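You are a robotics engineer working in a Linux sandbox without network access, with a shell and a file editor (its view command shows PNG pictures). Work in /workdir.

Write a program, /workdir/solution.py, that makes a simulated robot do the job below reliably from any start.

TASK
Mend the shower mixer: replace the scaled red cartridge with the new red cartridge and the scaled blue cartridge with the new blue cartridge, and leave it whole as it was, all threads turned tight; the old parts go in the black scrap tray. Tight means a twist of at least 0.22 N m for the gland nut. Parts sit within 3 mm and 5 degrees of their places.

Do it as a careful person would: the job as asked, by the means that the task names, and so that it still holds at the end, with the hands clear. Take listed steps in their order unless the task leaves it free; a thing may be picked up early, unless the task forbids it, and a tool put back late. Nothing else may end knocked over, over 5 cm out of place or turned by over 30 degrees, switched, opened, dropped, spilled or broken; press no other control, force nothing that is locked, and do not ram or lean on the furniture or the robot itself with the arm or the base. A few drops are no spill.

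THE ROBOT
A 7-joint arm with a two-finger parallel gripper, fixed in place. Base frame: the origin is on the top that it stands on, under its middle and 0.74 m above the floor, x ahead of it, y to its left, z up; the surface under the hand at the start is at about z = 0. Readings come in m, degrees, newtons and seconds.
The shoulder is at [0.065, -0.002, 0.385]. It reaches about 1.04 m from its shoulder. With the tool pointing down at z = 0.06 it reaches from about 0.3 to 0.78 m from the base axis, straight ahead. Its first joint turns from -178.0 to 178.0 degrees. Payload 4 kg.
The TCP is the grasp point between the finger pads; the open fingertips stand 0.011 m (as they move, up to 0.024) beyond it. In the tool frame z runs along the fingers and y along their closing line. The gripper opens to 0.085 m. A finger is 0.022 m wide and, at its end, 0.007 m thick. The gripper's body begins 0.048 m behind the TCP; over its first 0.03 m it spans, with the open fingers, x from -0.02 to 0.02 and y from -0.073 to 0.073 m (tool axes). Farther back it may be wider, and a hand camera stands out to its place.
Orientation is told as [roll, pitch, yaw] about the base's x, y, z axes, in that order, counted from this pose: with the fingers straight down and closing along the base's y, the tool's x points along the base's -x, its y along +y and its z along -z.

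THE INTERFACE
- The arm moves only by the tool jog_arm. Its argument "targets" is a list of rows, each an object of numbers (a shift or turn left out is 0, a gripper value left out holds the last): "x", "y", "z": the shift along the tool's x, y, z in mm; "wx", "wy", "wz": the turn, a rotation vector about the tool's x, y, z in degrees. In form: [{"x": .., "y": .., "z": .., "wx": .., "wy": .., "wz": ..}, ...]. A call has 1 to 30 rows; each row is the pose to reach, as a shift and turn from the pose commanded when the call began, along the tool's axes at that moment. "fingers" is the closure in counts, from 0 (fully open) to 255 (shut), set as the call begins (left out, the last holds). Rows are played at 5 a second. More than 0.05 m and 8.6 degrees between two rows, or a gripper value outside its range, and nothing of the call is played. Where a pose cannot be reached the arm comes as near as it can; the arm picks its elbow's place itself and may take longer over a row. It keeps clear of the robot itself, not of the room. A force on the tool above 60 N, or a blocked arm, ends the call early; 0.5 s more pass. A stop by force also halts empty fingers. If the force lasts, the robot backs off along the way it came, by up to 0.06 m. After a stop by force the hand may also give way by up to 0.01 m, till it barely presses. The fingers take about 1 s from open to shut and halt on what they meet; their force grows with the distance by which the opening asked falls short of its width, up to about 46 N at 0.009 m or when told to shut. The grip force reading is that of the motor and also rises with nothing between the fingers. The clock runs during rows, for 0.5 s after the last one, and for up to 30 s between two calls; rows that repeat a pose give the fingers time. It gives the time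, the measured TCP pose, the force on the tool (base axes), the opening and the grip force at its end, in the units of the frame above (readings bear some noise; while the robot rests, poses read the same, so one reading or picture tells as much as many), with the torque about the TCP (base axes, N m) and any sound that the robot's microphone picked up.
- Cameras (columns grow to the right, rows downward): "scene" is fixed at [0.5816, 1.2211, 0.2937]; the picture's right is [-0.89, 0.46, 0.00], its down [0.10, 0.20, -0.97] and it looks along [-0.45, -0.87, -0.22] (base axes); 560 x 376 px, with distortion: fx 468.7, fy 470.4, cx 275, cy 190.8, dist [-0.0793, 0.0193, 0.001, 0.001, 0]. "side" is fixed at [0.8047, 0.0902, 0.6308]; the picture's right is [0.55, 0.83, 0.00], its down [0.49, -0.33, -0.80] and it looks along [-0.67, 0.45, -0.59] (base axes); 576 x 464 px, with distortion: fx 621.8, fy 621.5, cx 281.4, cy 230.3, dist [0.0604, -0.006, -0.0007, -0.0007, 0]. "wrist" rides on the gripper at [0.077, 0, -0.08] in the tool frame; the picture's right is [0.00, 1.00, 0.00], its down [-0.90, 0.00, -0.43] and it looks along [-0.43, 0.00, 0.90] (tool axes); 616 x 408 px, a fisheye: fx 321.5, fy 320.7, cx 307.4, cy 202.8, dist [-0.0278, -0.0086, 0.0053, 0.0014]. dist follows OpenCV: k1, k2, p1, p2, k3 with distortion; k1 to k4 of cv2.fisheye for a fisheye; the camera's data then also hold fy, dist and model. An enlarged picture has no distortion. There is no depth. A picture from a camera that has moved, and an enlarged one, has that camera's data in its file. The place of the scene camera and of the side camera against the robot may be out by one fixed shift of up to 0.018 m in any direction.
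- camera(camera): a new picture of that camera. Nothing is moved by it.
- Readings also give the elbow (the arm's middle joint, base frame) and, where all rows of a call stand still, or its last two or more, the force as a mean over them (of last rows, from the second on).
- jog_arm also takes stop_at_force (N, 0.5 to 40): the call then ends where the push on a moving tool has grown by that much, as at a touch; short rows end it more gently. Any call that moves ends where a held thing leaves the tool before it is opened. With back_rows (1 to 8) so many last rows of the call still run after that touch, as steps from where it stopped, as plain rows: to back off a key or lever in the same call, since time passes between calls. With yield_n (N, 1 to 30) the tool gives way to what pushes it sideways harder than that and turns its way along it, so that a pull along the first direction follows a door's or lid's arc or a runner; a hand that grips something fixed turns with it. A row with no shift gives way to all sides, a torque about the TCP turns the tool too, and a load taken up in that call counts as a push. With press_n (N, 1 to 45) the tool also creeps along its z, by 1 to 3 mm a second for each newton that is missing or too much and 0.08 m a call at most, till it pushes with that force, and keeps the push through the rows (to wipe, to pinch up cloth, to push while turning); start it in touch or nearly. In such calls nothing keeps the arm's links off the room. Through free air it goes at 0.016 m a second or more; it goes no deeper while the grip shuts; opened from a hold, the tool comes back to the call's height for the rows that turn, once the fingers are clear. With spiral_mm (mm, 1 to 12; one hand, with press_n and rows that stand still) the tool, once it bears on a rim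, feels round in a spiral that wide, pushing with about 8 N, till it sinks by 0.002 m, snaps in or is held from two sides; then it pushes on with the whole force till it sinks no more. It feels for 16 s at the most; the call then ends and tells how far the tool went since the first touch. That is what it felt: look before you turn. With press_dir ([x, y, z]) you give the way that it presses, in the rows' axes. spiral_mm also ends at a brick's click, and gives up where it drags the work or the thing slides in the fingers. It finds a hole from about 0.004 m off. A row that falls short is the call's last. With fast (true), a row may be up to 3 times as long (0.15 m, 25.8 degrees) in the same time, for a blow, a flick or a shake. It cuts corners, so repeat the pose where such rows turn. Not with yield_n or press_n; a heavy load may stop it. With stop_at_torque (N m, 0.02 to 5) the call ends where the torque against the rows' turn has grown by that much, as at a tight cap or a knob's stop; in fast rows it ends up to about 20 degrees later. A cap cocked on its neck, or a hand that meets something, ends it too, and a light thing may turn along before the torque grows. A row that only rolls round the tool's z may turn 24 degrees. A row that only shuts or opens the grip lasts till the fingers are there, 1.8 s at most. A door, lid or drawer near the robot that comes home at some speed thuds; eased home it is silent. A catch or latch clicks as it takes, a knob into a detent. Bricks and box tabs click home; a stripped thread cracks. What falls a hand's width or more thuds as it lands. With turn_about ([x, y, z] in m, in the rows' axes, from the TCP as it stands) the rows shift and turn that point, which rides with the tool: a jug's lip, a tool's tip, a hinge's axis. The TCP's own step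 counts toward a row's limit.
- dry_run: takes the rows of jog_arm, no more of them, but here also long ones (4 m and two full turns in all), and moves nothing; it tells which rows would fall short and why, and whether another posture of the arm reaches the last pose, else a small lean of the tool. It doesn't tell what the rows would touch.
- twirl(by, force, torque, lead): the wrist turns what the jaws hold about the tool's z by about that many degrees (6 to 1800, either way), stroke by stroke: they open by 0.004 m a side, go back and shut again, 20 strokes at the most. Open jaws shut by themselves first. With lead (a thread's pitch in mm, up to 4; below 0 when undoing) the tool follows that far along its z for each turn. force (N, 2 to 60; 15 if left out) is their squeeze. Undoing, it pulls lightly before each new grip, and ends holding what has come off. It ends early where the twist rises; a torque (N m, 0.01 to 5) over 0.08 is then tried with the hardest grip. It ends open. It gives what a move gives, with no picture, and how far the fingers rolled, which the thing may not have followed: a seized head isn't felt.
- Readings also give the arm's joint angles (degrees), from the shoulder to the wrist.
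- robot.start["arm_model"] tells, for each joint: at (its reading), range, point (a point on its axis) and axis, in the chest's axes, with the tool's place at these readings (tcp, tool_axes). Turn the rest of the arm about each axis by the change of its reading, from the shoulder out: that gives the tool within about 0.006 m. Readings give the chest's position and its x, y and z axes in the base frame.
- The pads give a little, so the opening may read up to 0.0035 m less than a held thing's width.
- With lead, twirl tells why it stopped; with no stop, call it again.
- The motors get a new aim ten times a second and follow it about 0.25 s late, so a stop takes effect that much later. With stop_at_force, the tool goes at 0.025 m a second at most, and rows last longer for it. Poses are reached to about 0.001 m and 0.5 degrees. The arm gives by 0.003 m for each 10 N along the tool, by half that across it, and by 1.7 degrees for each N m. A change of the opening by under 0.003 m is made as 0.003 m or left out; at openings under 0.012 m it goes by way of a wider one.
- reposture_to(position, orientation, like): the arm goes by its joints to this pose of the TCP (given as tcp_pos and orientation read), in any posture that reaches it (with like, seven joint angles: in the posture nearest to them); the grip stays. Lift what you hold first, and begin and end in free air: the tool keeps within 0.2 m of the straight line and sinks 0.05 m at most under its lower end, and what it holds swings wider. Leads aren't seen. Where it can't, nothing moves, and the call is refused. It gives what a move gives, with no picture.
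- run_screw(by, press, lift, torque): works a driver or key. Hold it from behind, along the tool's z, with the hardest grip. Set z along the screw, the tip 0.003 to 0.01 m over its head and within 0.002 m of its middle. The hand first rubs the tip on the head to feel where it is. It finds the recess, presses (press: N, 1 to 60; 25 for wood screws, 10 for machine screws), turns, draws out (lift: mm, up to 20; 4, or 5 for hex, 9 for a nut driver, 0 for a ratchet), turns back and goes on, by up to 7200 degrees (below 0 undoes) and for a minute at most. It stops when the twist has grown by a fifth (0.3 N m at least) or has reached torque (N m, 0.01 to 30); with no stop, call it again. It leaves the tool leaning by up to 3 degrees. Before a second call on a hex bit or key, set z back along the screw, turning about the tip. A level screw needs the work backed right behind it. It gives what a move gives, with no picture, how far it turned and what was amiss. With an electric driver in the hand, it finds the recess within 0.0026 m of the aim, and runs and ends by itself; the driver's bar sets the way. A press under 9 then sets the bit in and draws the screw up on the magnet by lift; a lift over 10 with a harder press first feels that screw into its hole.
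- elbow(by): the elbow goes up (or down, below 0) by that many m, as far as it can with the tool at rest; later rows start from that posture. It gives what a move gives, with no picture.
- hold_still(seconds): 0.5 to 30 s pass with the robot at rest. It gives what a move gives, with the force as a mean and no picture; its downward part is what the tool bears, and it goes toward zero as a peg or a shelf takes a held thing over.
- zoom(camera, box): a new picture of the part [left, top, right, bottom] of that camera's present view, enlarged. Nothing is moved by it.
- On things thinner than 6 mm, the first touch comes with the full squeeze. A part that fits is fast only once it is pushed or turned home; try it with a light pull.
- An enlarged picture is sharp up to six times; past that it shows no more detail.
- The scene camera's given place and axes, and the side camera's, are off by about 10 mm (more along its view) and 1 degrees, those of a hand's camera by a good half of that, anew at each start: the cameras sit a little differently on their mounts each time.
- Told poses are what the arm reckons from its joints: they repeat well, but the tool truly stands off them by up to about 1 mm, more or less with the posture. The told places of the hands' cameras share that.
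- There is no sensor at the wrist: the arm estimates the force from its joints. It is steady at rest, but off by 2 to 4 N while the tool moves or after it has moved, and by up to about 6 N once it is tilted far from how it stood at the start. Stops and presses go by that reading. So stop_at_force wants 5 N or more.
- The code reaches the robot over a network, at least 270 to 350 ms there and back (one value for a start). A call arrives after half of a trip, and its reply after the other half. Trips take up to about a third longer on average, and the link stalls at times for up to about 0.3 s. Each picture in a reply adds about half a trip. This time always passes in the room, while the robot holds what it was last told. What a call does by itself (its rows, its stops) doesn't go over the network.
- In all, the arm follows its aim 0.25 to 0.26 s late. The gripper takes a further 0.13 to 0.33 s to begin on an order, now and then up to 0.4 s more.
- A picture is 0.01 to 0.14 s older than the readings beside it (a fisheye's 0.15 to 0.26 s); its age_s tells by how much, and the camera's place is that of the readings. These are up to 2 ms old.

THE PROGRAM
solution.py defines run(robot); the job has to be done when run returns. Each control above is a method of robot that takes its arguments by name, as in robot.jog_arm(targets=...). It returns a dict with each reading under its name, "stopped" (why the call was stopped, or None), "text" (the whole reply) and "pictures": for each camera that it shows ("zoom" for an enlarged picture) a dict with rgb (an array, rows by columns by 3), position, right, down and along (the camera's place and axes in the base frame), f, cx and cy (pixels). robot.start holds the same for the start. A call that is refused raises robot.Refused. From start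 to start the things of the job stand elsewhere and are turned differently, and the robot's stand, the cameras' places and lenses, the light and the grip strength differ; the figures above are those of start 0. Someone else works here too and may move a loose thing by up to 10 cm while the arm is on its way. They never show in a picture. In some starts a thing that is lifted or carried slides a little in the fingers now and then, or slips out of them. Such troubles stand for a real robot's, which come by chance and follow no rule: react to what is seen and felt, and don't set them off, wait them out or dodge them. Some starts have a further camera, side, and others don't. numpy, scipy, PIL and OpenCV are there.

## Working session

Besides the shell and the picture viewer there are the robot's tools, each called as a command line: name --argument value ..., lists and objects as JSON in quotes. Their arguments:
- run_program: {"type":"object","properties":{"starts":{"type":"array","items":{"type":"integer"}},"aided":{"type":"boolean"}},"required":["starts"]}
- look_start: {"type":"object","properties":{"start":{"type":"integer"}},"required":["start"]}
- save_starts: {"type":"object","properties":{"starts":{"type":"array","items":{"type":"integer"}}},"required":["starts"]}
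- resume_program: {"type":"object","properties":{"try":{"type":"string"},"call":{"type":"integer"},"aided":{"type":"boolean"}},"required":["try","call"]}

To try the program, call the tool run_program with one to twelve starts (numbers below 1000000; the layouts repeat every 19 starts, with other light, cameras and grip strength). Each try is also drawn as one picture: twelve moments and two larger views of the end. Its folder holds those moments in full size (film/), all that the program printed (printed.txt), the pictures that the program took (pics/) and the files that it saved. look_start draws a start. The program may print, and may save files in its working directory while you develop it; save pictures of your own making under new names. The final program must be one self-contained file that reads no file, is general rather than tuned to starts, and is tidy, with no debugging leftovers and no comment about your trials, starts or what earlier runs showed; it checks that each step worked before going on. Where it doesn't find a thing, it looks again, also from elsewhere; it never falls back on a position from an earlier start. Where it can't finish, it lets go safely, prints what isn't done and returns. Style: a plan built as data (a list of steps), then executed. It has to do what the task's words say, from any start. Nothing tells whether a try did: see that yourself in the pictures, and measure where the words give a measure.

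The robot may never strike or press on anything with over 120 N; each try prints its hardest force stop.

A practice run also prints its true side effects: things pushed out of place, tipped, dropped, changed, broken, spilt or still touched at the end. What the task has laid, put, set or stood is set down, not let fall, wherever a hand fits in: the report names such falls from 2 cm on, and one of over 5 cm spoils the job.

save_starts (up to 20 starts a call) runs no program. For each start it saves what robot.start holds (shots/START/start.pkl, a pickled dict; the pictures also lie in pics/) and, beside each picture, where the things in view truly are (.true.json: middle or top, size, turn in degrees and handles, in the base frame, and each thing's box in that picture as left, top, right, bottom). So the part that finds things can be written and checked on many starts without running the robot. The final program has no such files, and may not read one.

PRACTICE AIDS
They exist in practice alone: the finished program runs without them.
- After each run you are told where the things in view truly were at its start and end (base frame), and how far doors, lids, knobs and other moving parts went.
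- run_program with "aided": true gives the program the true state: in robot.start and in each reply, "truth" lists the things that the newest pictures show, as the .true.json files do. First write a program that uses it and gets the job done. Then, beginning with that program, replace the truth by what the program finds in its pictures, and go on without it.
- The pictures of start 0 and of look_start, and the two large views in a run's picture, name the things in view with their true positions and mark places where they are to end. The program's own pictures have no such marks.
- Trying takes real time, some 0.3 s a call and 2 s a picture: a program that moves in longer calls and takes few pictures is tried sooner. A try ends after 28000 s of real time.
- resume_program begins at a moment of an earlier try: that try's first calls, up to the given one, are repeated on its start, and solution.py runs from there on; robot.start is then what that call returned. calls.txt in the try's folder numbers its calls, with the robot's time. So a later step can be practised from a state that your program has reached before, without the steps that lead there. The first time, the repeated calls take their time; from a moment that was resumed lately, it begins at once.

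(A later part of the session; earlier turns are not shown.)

```bash
cd /workdir && ls && wc -l src/*.py && cat build.sh && cat src/a_geom.py src/b_arm.py
```

```text
build.sh
dev.py
dims.py
lib0.py
mock.py
mont.py
pics
rec.py
runs
shots
solution.py
src
start0
t1.py
t2.py
t3.py
t4.py
tmp
  103 src/a_geom.py
  174 src/b_arm.py
  301 src/c_vision.py
  124 src/d_things.py
  299 src/e_scene.py
   98 src/f_grips.py
  421 src/g_job.py
   67 src/x_exp.py
   77 src/z_dev.py
 1664 total
#!/bin/bash
cd /workdir; if [ "$1" = final ]; then cat src/[a-h]_*.py > solution.py; else cat src/[a-h]_*.py src/z_dev.py $@ > solution.py; fi; python3 -c "import solution" && wc -l solution.py; rm -rf __pycache__
import contextlib
import copy
import itertools

import cv2
import numpy as np
from scipy import ndimage
from scipy.optimize import least_squares
from scipy.spatial.transform import Rotation

# ---------------------------------------------------------------- geometry

UP = np.array([0.0, 0.0, 1.0])


def unit(v):
    v = np.asarray(v, float)
    return v / np.maximum(np.linalg.norm(v, axis=-1, keepdims=True), 1e-12)


def shift(x=0.0, y=0.0, z=0.0):
    pose = np.eye(4)
    pose[:3, 3] = x, y, z
    return pose


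def turn(x=0.0, y=0.0, z=0.0):
    """The pose that turns by a rotation vector in degrees."""
    pose = np.eye(4)
    pose[:3, :3] = cv2.Rodrigues(np.radians([float(x), float(y), float(z)]))[0]
    return pose


def inverse(pose):
    out = np.eye(4)
    out[:3, :3] = pose[:3, :3].T
    out[:3, 3] = -pose[:3, :3].T @ pose[:3, 3]
    return out


def apply(pose, points):
    return np.asarray(points, float) @ pose[:3, :3].T + pose[:3, 3]


def rotvec(pose):
    return Rotation.from_matrix(pose[:3, :3]).as_rotvec(degrees=True)


def twist(six):
    """The pose for a shift in m and a turn in degrees."""
    return shift(*six[:3]) @ turn(*six[3:])


def untwist(pose):
    return np.r_[pose[:3, 3], rotvec(pose)]


def heading(v):
    return float(np.degrees(np.arctan2(v[1], v[0])))


def direction(degrees):
    return np.array([np.cos(np.radians(degrees)), np.sin(np.radians(degrees)), 0.0])


def wrap(degrees, period=360.0):
    return (degrees + period / 2) % period - period / 2


def angle(a, b):
    return float(np.degrees(np.arccos(np.clip(unit(a) @ unit(b), -1, 1))))


def distance(a, b):
    return float(np.linalg.norm(a[:3, 3] - b[:3, 3]))


def raised(pose, by):
    return shift(z=by) @ pose


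def at_height(pose, z):
    return raised(pose, z - pose[2, 3])


def lowest(pose, points):
    return float(apply(pose, points)[:, 2].min())


def between(corners):
    """A convex body's corners and points on the lines that join them."""
    return np.vstack([(s * corners[:, None] + (1 - s) * corners[None]).reshape(-1, 3) for s in (0, 0.25, 0.5)])


def standing(x, y, z=0.0, yaw=0.0):
    return shift(x, y, z) @ turn(z=yaw)


def hand_pose(point, yaw, lean=0.0):
    """Fingers down at a point with the camera towards yaw; they lean towards the camera's side."""
    return shift(*point) @ turn(z=yaw) @ turn(x=180) @ turn(y=lean)


# ---------------------------------------------------------------- the arm

SHOULDER = np.array([0.06, 0.0, 0.385])
UPPER_ARM, FOREARM, WRIST_TO_TCP = 0.4208, 0.3143, 0.3095
FULL_OPENING = 0.085


class Trouble(Exception):
    """A step did not work out as planned."""


def azimuth(point):
    return heading(np.asarray(point)[:2] - SHOULDER[:2])


def radius(point):
    return float(np.linalg.norm(np.asarray(point)[:2] - SHOULDER[:2]))


def around(reach, bearing, z):
    """The point at a distance and a bearing from the arm's first axis."""
    return np.r_[(SHOULDER + reach * direction(bearing))[:2], z]


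def wrist_of(pose):
    return pose[:3, 3] - WRIST_TO_TCP * pose[:3, 2]


def posture(pose):
    """For the elbow-up posture: the stretch in m, the wrist's bend and the last joint's angle.

    A hand that points straight down needs no bend to keep its wrist from flipping."""
    reach = wrist_of(pose) - SHOULDER
    stretch = np.linalg.norm(reach)
    line = reach / stretch
    cosine = np.clip((FOREARM ** 2 + stretch ** 2 - UPPER_ARM ** 2) / (2 * FOREARM * stretch), -1, 1)
    forearm = cosine * line - np.sqrt(1 - cosine ** 2) * unit(UP - line * line[2])
    bend = angle(forearm, pose[:3, 2])
    if angle(pose[:3, 2], -UP) < 3:
        return stretch, max(bend, 20), polar(pose)[3]
    return stretch, bend, heading(forearm @ pose[:3, :3])


def reachable(pose):
    stretch, bend, roll = posture(pose)
    return (0.265 < stretch < 0.729 and 14 < bend < 110 and abs(roll) < 155 and radius(wrist_of(pose)) > 0.24
            and abs(wrap(roll - polar(pose)[3])) < 75)


def polar(pose):
    """The wrist's distance and bearing, the TCP's height, and the hand's roll and tilt against that bearing."""
    wrist = wrist_of(pose)
    local = turn(z=-azimuth(wrist)) @ pose
    tilt = unit([local[1, 2], -local[0, 2]]) * angle(local[:3, 2], -UP)
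    return np.r_[radius(wrist), azimuth(wrist), pose[2, 3], heading((turn(*-tilt) @ local)[:3, 0]), tilt]


def from_polar(values):
    reach, bearing, z, roll = values[:4]
    pose = turn(z=bearing) @ turn(*values[4:]) @ turn(z=roll) @ turn(x=180)
    pose[:3, 3] = around(reach, bearing, 0) + WRIST_TO_TCP * pose[:3, 2]
    return at_height(pose, z)


def glide(start, end):
    """Poses between two sets of polar values that ease in and out."""
    fine = [from_polar(start + s * (end - start)) for s in np.linspace(0, 1, 9)]
    rows = 8 * max(max(distance(a, b) / 0.045, np.linalg.norm(rotvec(inverse(a) @ b)) / 16)
                   for a, b in zip(fine, fine[1:]))
    weights = np.ones(1) if rows < 0.5 else np.r_[0.5, np.ones(int(rows)), 0.5]
    return [from_polar(start + s * (end - start)) for s in np.cumsum(weights) / weights.sum()]


def finger_reach(opening):
    """How far the fingertips stand beyond the TCP."""
    link, shut = 0.0574, -0.101
    sine = shut + opening / 2 / link
    return 0.024 + link * (np.sqrt(1 - sine ** 2) - np.sqrt(1 - shut ** 2))


def counts(opening):
    return int(np.clip(round(255 * (1 - opening / FULL_OPENING)), 0, 255))


class Arm:
    """Moves the robot by poses in the base frame; aim is the commanded pose and pose the measured one."""

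    def __init__(self, robot):
        self.robot, self.heard = robot, ""
        self.read(robot.start)
        self.aim = self.pose.copy()

    def read(self, reply):
        self.reply = reply
        self.pose = shift(*reply["tcp_pos"])
        self.pose[:3, :3] = (Rotation.from_euler("xyz", reply["orientation"], degrees=True).as_matrix()
                             @ np.diag([-1.0, 1.0, -1.0]))
        self.gap, self.joints = reply["finger_gap"], reply["joint angles"]
        self.push, self.twist = reply["force"][2], reply["torque"][2]
        self.heard += str(reply.get("heard", ""))

    def play(self, poses, **options):
        """Runs through the poses; tells whether the arm was stopped on the way."""
        for first in range(0, len(poses), 30):
            start, chunk = self.aim, poses[first:first + 30]
            steps = [untwist(inverse(start) @ pose) * [1000, 1000, 1000, 1, 1, 1] for pose in chunk]
            rows = [dict(zip(("x", "y", "z", "wx", "wy", "wz"), map(float, step))) for step in steps]
            self.read(self.robot.jog_arm(targets=rows, **options))
            if "out of reach" in self.reply["text"]:
                self.aim = self.pose.copy()
                raise Trouble("a pose was out of reach")
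            if self.reply["stopped"]:
                self.aim = self.nearest([start] + chunk)
                return True
            self.aim = self.pose.copy() if "press_n" in options else chunk[-1]
        return False

    def nearest(self, poses):
        """The pose on a path that lies closest to where the tool has stopped."""
        scale = np.array([1, 1, 1, 0.002, 0.002, 0.002])
        best = 0.004, self.pose.copy()
        for a, b in zip(poses, poses[1:]):
            line, here = (untwist(inverse(a) @ pose) * scale for pose in (b, self.pose))
            s = np.clip(line @ here / max(line @ line, 1e-12), 0, 1)
            if np.linalg.norm(here - s * line) < best[0]:
                best = np.linalg.norm(here - s * line), a @ twist(s * line / scale)
        return best[1]

    def move(self, *goals, opening=None):
        """Through free air, by way of each goal, turning the way that the last joint allows."""
        poses, here = [], polar(self.aim)
        here[3] = self.joints[6] + wrap(here[3] - self.joints[6])
        for goal in goals:
            there = polar(goal)
            roll = here[3] if abs(wrap(there[3] - here[3])) < 12 else posture(goal)[2]
            there[3] = roll + wrap(there[3] - roll)
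            if goal is goals[-1] or np.abs(there - here).max() > 0.001:
                poses += poses[-1:] + glide(here, there)
                here = there
        if self.play(poses, fast=True, **({} if opening is None else {"fingers": counts(opening)})):
            raise Trouble(self.reply["stopped"])
        self.aim = self.pose.copy()

    def home_in(self, goal):
        """Takes out what is left between the measured pose and a goal close by."""
        for _ in range(3):
            error = untwist(inverse(goal) @ self.pose)
            if np.linalg.norm((self.pose - goal)[:2, 3]) < 0.0002 and np.linalg.norm(error[3:]) < 0.35:
                break
            self.aim = self.pose.copy()
            self.move(goal)

    def feel(self, z, force=7, step=0.005, gentle=0.0):
        """Straight up or down to a height, the last stretch gently; tells whether a touch stopped it."""
        start = self.aim[2, 3]
        brake = z - np.sign(z - start) * min(gentle, abs(z - start))
        heights = np.r_[np.linspace(start, brake, 1 + int(np.ceil(abs(brake - start) / step)))[1:],
                        np.linspace(brake, z, 1 + int(np.ceil(abs(z - brake) / 0.002)))[1:]]
        return self.play([at_height(self.aim, height) for height in heights], stop_at_force=force)

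    def roll(self, degrees, lead=0.0, step=15, **options):
        """Turns clockwise about the fingers' line, and follows a thread with that lead."""
        turns = np.linspace(0, degrees, 1 + int(np.ceil(abs(degrees) / step)))[1:]
        return self.play([self.aim @ turn(z=by) @ shift(z=lead * by / 360) for by in turns], **options)

    def grip(self, opening):
        self.read(self.robot.jog_arm(targets=[{}], fingers=counts(opening)))

    def raise_elbow(self):
        if abs(self.joints[2]) > 40:
            self.read(self.robot.elbow(by=0.2))
            self.aim = self.pose.copy()
```

```bash
cd /workdir && cat src/c_vision.py src/d_things.py
```

```text
# ---------------------------------------------------------------- shapes and pictures

PLAIN, RED, BLUE, BRASS, DARK = range(5)


def polygon(corners, size=1.0, start=0.0):
    angles = np.radians(start + np.arange(corners) * 360 / corners)
    return size * np.c_[np.cos(angles), np.sin(angles)]


def rectangle(length, width, corner=0.0):
    centres = np.array([[1, 1], [-1, 1], [-1, -1], [1, -1]]) * (np.array([length, width]) / 2 - corner)
    arcs = [polygon(12, corner, 90 * k)[:4 if corner else 1] + centre for k, centre in enumerate(centres)]
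    return np.vstack(arcs)


CIRCLE = polygon(32)


def level(outline, z):
    return np.c_[outline, np.full(len(outline), z)]


class Solid:
    """A convex body through a stack of outlines, with sample points along its edges."""

    def __init__(self, levels, paint=PLAIN, pose=np.eye(4), spacing=0.002, rims=None):
        rings = apply(pose, np.array(levels))
        ahead = np.roll(rings, -1, axis=1)
        count, flat = rings.shape[1], len(rings) == 1
        top = np.broadcast_to(pose[:3, 2], (1, count, 3))
        sides = unit(np.cross(ahead[:-1] - rings[:-1], rings[1:] - rings[:-1]))
        faces = np.concatenate([top if flat else -top, sides, top])
        self.corners = rings.reshape(-1, 3)
        normals = np.vstack([faces[0, :1], sides.reshape(-1, 3), faces[-1, :1]])
        self.planes = None if flat else np.c_[normals, -(self.corners @ normals.T).max(axis=0)]
        edges = []
        for j, k in np.ndindex(len(rings), count):
            if rims is None or j in rims:
                outward = np.cross(ahead[j, k] - rings[j, k], top[0, 0]) if flat else faces[j, k] + faces[j + 1, k]
                edges.append((rings[j, k], ahead[j, k], faces[j, k], faces[j + 1, k], outward, 0))
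            if j + 1 < len(rings):
                one, other = sides[j, k - 1], sides[j, k]
                edges.append((rings[j, k], rings[j + 1, k], one, other, one + other, count > 8))
        samples = []
        for a, b, one, other, outward, smooth in edges:
            pieces = max(1, round(np.linalg.norm(b - a) / spacing))
            samples += [np.r_[a + (b - a) * (i + 0.5) / pieces, unit(b - a), one, other, unit(outward),
                              smooth, paint, flat] for i in range(pieces)]
        self.samples = np.array(samples)

    def moved(self, pose):
        other = copy.copy(self)
        other.corners = apply(pose, self.corners)
        other.samples = self.samples.copy()
        other.samples[:, :15] = (self.samples[:, :15].reshape(-1, 3) @ pose[:3, :3].T).reshape(-1, 15)
        other.samples[:, :3] += pose[:3, 3]
        other.planes = None if self.planes is None else self.planes @ inverse(pose)
        return other

    def hides(self, points, eye):
        near = points @ self.planes[:, :3].T + self.planes[:, 3] + 0.0003
        far = self.planes[:, :3] @ eye + self.planes[:, 3] + 0.0003
        crossing = near / np.where(near == far, 1e-12, near - far)
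        enter = np.where(near > 0, crossing, 0).max(axis=1)
        leave = np.where(far > 0, crossing, 1).min(axis=1)
        return (enter < leave) & ~((near > 0) & (far > 0)).any(axis=1)


def lathe(profile, paint=PLAIN, pose=np.eye(4), **options):
    """A round solid from (radius, height) pairs; one pair alone makes a flat spot."""
    return Solid([level(CIRCLE * r, z) for r, z in profile], paint, pose, **options)


def prism(outline, bottom, top, paint=PLAIN, **options):
    return Solid([level(outline, bottom), level(outline, top)], paint, **options)


class Shape:
    def __init__(self, *solids):
        self.pieces = solids
        self.solids = [solid for solid in solids if solid.planes is not None]
        self.samples = np.vstack([solid.samples for solid in solids])
        self.corners = np.vstack([solid.corners for solid in self.solids])

    def hides(self, pose, points, eye):
        """Which of the points this shape, at this pose, hides from the eye."""
        points, eye = apply(inverse(pose), points), apply(inverse(pose), eye)
        hidden = np.zeros(len(points), bool)
        rays = unit(points - eye)
        for solid in self.solids:
            middle = solid.corners.mean(axis=0)
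            size = np.linalg.norm(solid.corners - middle, axis=1).max()
            close = ~hidden & (np.linalg.norm(np.cross(rays, middle - eye), axis=1) < size)
            if close.any():
                hidden[close] = solid.hides(points[close], eye)
        return hidden


def finger_hulls(gap):
    """Convex point sets, in the tool frame, that wrap the fingers and their links."""
    tip, pad = finger_reach(gap), gap / 2
    parts = [[(0.0118, pad - 0.0004, tip + 0.001), (0.0118, pad + 0.008, tip + 0.001),
              (0.0118, pad + 0.0145, tip - 0.018), (0.0118, pad - 0.0004, tip - 0.05),
              (0.0118, pad + 0.018, tip - 0.05)],
             [(0.02, pad + 0.001, tip - 0.039), (0.02, pad + 0.03, tip - 0.038), (0.02, pad + 0.032, tip - 0.05),
              (0.02, 0.005, -0.075), (0.02, 0.074, -0.075)]]
    return [np.array([(x * front, y * side, z) for x, y, z in part for front in (-1, 1)])
            for part in parts for side in (-1, 1)]


class Mount:
    """How the wrist camera truly sits, against the place that the robot tells."""

    def __init__(self):
        self.error = np.eye(4)


class View:
    """A wrist picture with its camera, its colour layers and the part of it that the hand leaves clear."""

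    def __init__(self, picture, hand, gap, mount):
        self.hand, self.gap, self.mount = hand, gap, mount
        self.told = shift(*picture["position"])
        self.told[:3, :3] = Rotation.from_matrix(
            np.column_stack([picture[axis] for axis in ("right", "down", "along")])).as_matrix()
        self.focal = np.array([picture["f"], picture.get("fy", picture["f"])])
        self.centre = np.array([picture["cx"], picture["cy"]])
        self.lens = np.array(picture["dist"], float) if picture.get("model") == "fisheye" else None
        rgb = cv2.GaussianBlur(picture["rgb"].astype(np.float32), (0, 0), 0.6)
        r, g, b = np.moveaxis(rgb, 2, 0)
        self.rgb = rgb
        self.tints = np.dstack([np.minimum(r - g, r - 2 * g + b) / (r + 20), np.minimum(b - g, b - r) / (b + 20),
                                (np.minimum(r, g) - b) / (g + 20), -np.log(rgb.max(axis=2) + 10)])
        self.grain = float(np.median(np.linalg.norm(rgb[:, 2:] - rgb[:, :-2], axis=2)))
        self.mask_hand()

    def mask_hand(self):
        pixels = np.dstack(np.indices(self.rgb.shape[:2])[::-1])
        clear = (self.rays(pixels) @ self.pose[:3, 2] > 0.5).astype(np.uint8)
        for hull in finger_hulls(self.gap):
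            cover = cv2.convexHull(self.project(apply(self.hand, between(hull))).round().astype(np.int32))
            cv2.fillConvexPoly(clear, cover, 0)
        self.clear = ndimage.binary_erosion(clear, iterations=2)

    @property
    def pose(self):
        return self.told @ self.mount.error

    @property
    def eye(self):
        return self.pose[:3, 3]

    def bent(self, theta):
        return theta * np.polyval(np.r_[self.lens[::-1], 1.0], theta ** 2)

    def project(self, points):
        local = apply(inverse(self.pose), points)
        side = np.maximum(np.linalg.norm(local[..., :2], axis=-1), 1e-9)
        theta = np.minimum(np.arctan2(side, local[..., 2]), 1.4)
        out = np.tan(theta) if self.lens is None else self.bent(theta)
        return local[..., :2] * (out / side)[..., None] * self.focal + self.centre

    def rays(self, pixels):
        flat = (np.asarray(pixels, float) - self.centre) / self.focal
        out = np.maximum(np.linalg.norm(flat, axis=-1), 1e-9)
        table = np.linspace(0, 1.4, 300)
        theta = np.arctan(out) if self.lens is None else np.interp(out, self.bent(table), table)
        local = np.concatenate([flat * (np.sin(theta) / out)[..., None], np.cos(theta)[..., None]], axis=-1)
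        return local @ self.pose[:3, :3].T

    def ground(self, pixels, z):
        """Where the rays through these pixels come down to a height."""
        rays = self.rays(pixels)
        return self.eye + rays * ((z - self.eye[2]) / np.minimum(rays[..., 2:], -0.05))

    def shows(self, pixels):
        height, width = self.clear.shape
        pixels = np.round(pixels).astype(int)
        return self.clear[np.clip(pixels[..., 1], 0, height - 1), np.clip(pixels[..., 0], 0, width - 1)]

    def blobs(self, mask):
        """The middle and the solid angle of each patch of a mask."""
        _, _, stats, middles = cv2.connectedComponentsWithStats((mask & self.clear).astype(np.uint8))
        return [(middle, area / self.focal.prod()) for middle, area in zip(middles[1:], stats[1:, 4]) if area >= 8]

    @staticmethod
    def sample(layer, pixels):
        grid = pixels.astype(np.float32).reshape(len(pixels), -1, 2)
        values = cv2.remap(layer, grid, None, cv2.INTER_LINEAR, borderMode=cv2.BORDER_REPLICATE)
        return values.reshape(pixels.shape[:-1] + layer.shape[2:])

    def contrast(self, pixels, normals, paints, width):
        """For edges by places: the step in colour across each, and how well it suits the paint inside."""
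        across = width * normals[:, None]
        inner, outer = self.sample(self.rgb, pixels - across), self.sample(self.rgb, pixels + across)
        step = np.linalg.norm(inner - outer, axis=-1)
        suits = np.clip((step - 1.5 * self.grain) / (0.015 * (inner + outer).sum(axis=-1) + 4), 0, 1)
        layer = np.maximum(paints - 1, 0)[:, None, None]
        inner, outer = (np.take_along_axis(self.sample(self.tints, pixels + side * 1.3 * across), layer, 2)[..., 0]
                        for side in (-1, 1))
        coloured = np.clip((inner - outer) / 0.12, 0, 1) * np.clip((inner - 0.03) / 0.09, 0, 1)
        gates = [1.0, coloured, coloured, np.clip((inner - 0.2) / 0.3, 0.1, 1), np.clip((inner - outer) / 0.25, 0, 1)]
        return step, suits * np.choose(paints[:, None], gates) * self.shows(pixels)


class Outline:
    """The edges of a shape at a pose that a view can show, and how they move with the pose."""

    def __init__(self, view, shape, pose, frame, others=()):
        samples = shape.samples
        sight = apply(inverse(pose), view.eye) - samples[:, :3]
        one, other = ((sight * samples[:, k:k + 3]).sum(axis=1) > 0 for k in (6, 9))
        border = (one != other) | ((samples[:, 17] > 0) & one)
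        keep = border | (one & (samples[:, 15] == 0) & ~np.isin(samples[:, 16], (RED, BLUE, DARK)))
        self.facing = keep.sum()
        keep[keep] = view.shows(view.project(apply(pose, samples[keep, :3])))
        for body, place in [(shape, pose)] + [(thing.shape, thing.pose) for thing in others]:
            keep[keep] = ~body.hides(place, apply(pose, samples[keep, :3]), view.eye)
        samples = samples[keep]
        points = apply(pose, samples[:, :3])
        self.view, self.index, self.paints = view, np.flatnonzero(keep), samples[:, 16].astype(int)
        self.pixels = view.project(points)
        slopes = np.stack([view.project(points + 1e-4 * axis) - self.pixels for axis in np.eye(3)], axis=2) / 1e-4
        along, outward = (np.einsum("nij,nj->ni", slopes, samples[:, k:k + 3] @ pose[:3, :3].T) for k in (3, 12))
        self.normals = unit(along[:, ::-1] * [1, -1])
        self.normals *= np.where((self.normals * outward).sum(axis=1) < 0, -1, 1)[:, None]
        swings = np.radians(np.cross(frame[:3, :3].T[None], (points - frame[:3, 3])[:, None])).transpose(0, 2, 1)
        self.motion = np.concatenate([slopes @ frame[:3, :3], slopes @ swings], axis=2)

    def __len__(self):
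        return len(self.pixels)

    def scan(self, steps, width):
        """For each small change of the pose, how well some of the edges then lie on the picture's."""
        some = np.linspace(0, len(self) - 1, min(len(self), 150)).astype(int)
        pixels = self.pixels[some, None] + np.einsum("nij,mj->nmi", self.motion[some], steps)
        return self.view.contrast(pixels, self.normals[some], self.paints[some], width)[1].mean(axis=0)

    def match(self, reach):
        """For each edge: how far out the picture's edge lies, and how clear it is."""
        offsets = np.arange(-reach - 0.5, reach + 0.6, 0.5)
        pixels = self.pixels[:, None] + offsets[:, None] * self.normals[:, None]
        step, suits = self.view.contrast(pixels, self.normals, self.paints, 1.0)
        before, here, after = step[:, :-2], step[:, 1:-1], step[:, 2:]
        suits = suits[:, 1:-1] * ((here >= before) & (here > after))
        best = (suits * here ** 0.3 / (1 + (offsets[1:-1] / reach) ** 2)).argmax(axis=1)
        before, here, after, suits = (a[np.arange(len(self)), best] for a in (before, here, after, suits))
        between = np.clip((after - before) / np.maximum(2 * here - before - after, 1e-6) / 4, -0.25, 0.25)
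        return offsets[best + 1] + between, suits


class Fit:
    """The pose near a guess that lays a shape's edges on those in the views.

    The pose may change along and about the frame's axes by about the spread (m and degrees)."""

    def __init__(self, shape, pose, frame, spread, views, others=(), reaches=(5, 3, 2, 2)):
        self.pose, self.score, self.count, self.certainty = pose, 0.0, 0, np.zeros((6, 6))
        prior = np.diag(1 / np.maximum(spread, 1e-7) ** 2)
        change = np.zeros(6)
        for reach in reaches:
            outlines = [Outline(view, shape, self.pose, frame, others) for view in views]
            outlines = [outline for outline in outlines if len(outline) >= 10]
            if not outlines:
                self.score = 0.0
                return
            misses, suits = np.hstack([outline.match(reach) for outline in outlines])
            slopes = np.vstack([np.einsum("ni,nij->nj", o.normals, o.motion) for o in outlines])
            step = np.zeros(6)
            for softness in (0.6, 0.35, 0.25, 0.25):
                weights = suits / (1 + ((misses - slopes @ step) / (softness * reach)) ** 2) ** 2
                self.certainty = slopes.T * weights @ slopes
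                step = np.linalg.solve(self.certainty + prior, slopes.T @ (weights * misses) - prior @ change)
            change += step
            self.pose = frame @ twist(change) @ inverse(frame) @ pose
            self.count = len(misses)
            self.score = float((suits * np.exp(-(misses - slopes @ step) ** 2 / 2)).mean())

    @property
    def good(self):
        return self.score > 0.4 and self.count >= 40


def search(shape, guesses, span, view, others=(), keep=3, plane=np.eye(4)):
    """Slides each guessed pose by up to span along a plane's x and y, and gives the likeliest places."""
    found = []
    for pose in guesses:
        outline = Outline(view, shape, pose, plane, others)
        if len(outline) < 10:
            continue
        pixel = 1 / np.linalg.norm(outline.motion[:, :, :2], axis=1).max(axis=1).mean()
        width = max(1.2, span / pixel / 14)
        count = int(span / (1.3 * width * pixel)) + 1
        line = np.arange(-count, count + 1) * 1.3 * width * pixel
        steps = np.array([(x, y, 0, 0, 0, 0) for x in line for y in line])
        scores = outline.scan(steps, width)
        found.append((scores.max(), shift(*plane[:3, :3] @ steps[scores.argmax(), :3]) @ pose))
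    return [pose for _, pose in sorted(found, key=lambda pair: -pair[0])[:keep]]


# ---------------------------------------------------------------- the things of the job

SIDES = {"red": (RED, -0.05), "blue": (BLUE, 0.05)}
BOARD_TOP, TRAY_FLOOR, PITCH = 0.008, 0.004, 0.002


class Thing:
    """Its frame has the origin under its middle and z along its axis; pose is None until it is found.

    marks: (paint, place, area) of patches to find it by; a pair of a red and a blue one gives its direction.
    rests: the ways in which it can lie on a level top, upright first.
    symmetry: the turn about its axis that leaves it looking the same, 0 for a round thing."""

    marks, rests, symmetry = (), (np.eye(4),), 0
    fitted = scrapped = False
    last_seen = around(0.55, 40, 0)

    def __init__(self, name, *solids):
        self.name, self.shape, self.pose = name, Shape(*solids), None

    @property
    def place(self):
        return self.pose[:3, 3]

    @property
    def upright(self):
        return self.pose[2, 2] > 0.95


class Part(Thing):
    """A thing that goes on the mixer.

    seat: its pose on the mixer.
    entry, stop: how far above the seat it can first meet the mixer, and where it comes to rest by itself.
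    width: what the fingers close on.
    facings: the directions from which they can do so.
    hold: the height above its foot of the TCP in the usual grip from above.
    waist: the place along its axis for the pads when it does not stand upright.
    lean: how far the hand may lean while it takes the part off the mixer or puts it on."""

    seat = entry = width = hold = waist = None
    stop, facings, lean = 0.0, range(0, 360, 15), 8

    @property
    def opening(self):
        return min(self.width + 0.028, 0.078)


class Body(Thing):
    symmetry = 360

    def __init__(self):
        solids = [prism(rectangle(0.2383, 0.0986), 0, 0.008, spacing=0.004, rims=[1]),
                  lathe([(0.0142, -0.1016), (0.0142, 0.1016)], BRASS, shift(z=0.024) @ turn(y=90),
                        spacing=0.004, rims=[]),
                  lathe([(0.0117, 0), (0.0117, 0.045)], BRASS, shift(z=0.024) @ turn(x=-90), rims=[1])]
        for paint, x in SIDES.values():
            solids += [lathe([(0.0089, 0.009)], paint, shift(x, -0.0341)),
                       lathe([(0.0145, 0.1016), (0.0145, 0.1156)], paint, shift(z=0.024) @ turn(y=90 * np.sign(x))),
                       lathe([(0.0152, 0.024), (0.0152, 0.06)], BRASS, shift(x), rims=[1])]
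        super().__init__("mixer", *solids)


class Tray(Thing):
    marks, symmetry = [(DARK, (0, 0, 0.016), 0.015)], 180

    def __init__(self):
        super().__init__("scrap tray", prism(rectangle(0.13, 0.11, 0.012), 0, 0.028, DARK, spacing=0.004))


class Handle(Part):
    width, hold, waist, entry, stop = 0.042, 0.027, 0.016, 0.027, 0.006
    rests = (np.eye(4), shift(z=0.021) @ turn(y=90), shift(z=0.036) @ turn(y=180))

    def __init__(self, side):
        paint, x = SIDES[side]
        super().__init__(side + " handle", lathe([(0.021, 0), (0.021, 0.033), (0.018, 0.036)]),
                         lathe([(0.0129, 0.0362)], paint))
        self.marks = [(paint, (0, 0, 0.036), 0.0005), (PLAIN, (0, 0, 0.018), 0.002)]
        self.seat = shift(x, 0, 0.083)


class Plate(Part):
    width, hold, entry, facings, symmetry, seat = 0.056, 0.022, 0.039, (0, 180), 360, shift(z=0.071)
    marks = [(RED, (-0.083, 0, 0.01), 0.00015), (BLUE, (0.083, 0, 0.01), 0.00015)]

    def __init__(self):
        super().__init__("cover plate", prism(rectangle(0.19, 0.0558), 0, 0.01, spacing=0.004),
                         *[lathe([(0.0069, 0.0105)], paint, shift(1.66 * x)) for paint, x in SIDES.values()],
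                         *[lathe([(0.0073, 0.01)], PLAIN, shift(x)) for _, x in SIDES.values()])


class Nut(Part):
    """wound: by how many degrees it is screwed on."""

    width, hold, waist, entry, stop = 0.039, 0.025, 0.011, 0.045, 0.006
    facings, symmetry, wound = range(30, 360, 60), 60, 1230
    marks = [(BRASS, (0, 0, 0.011), 0.0016)]
    rests = (np.eye(4), shift(z=0.0195) @ turn(y=90), shift(z=0.022) @ turn(y=180))

    def __init__(self, side):
        super().__init__(side + " gland nut", prism(polygon(6, 0.0225, 30), 0, 0.022, BRASS),
                         lathe([(0.007, 0.022)]), lathe([(0.0157, 0)], PLAIN, turn(x=180)))
        self.seat = shift(SIDES[side][1], 0, 0.049)


class Cartridge(Part):
    width, hold, waist, entry, lean = 0.012, 0.062, 0.048, 0.02, 36
    rests = (np.eye(4), shift(z=0.0173) @ turn(y=99.5))

    def __init__(self, age, side):
        paint, x = SIDES[side]
        metal = BRASS if age == "new" else PLAIN
        super().__init__(f"{age} {side} cartridge", lathe([(0.01, 0), (0.01, 0.02)], metal, rims=[0]),
                         lathe([(0.0134, 0.0205), (0.0134, 0.0248)], paint),
                         lathe([(0.006, 0.025), (0.006, 0.069), (0.0052, 0.07)], metal, rims=[1, 2]))
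        self.marks = [(paint, (0, 0, 0.023), 0.0003)]
        self.seat = shift(x, 0, 0.04)


MIXER_MARKS = [[(RED, (-x, y, z), area), (BLUE, (x, y, z), area)] for x, y, z, area in (
    (0.05, 0, 0.119, 0.0005), (0.083, 0, 0.081, 0.00015), (0.05, -0.034, 0.009, 0.00025), (0.109, 0, 0.028, 0.0004))]
```

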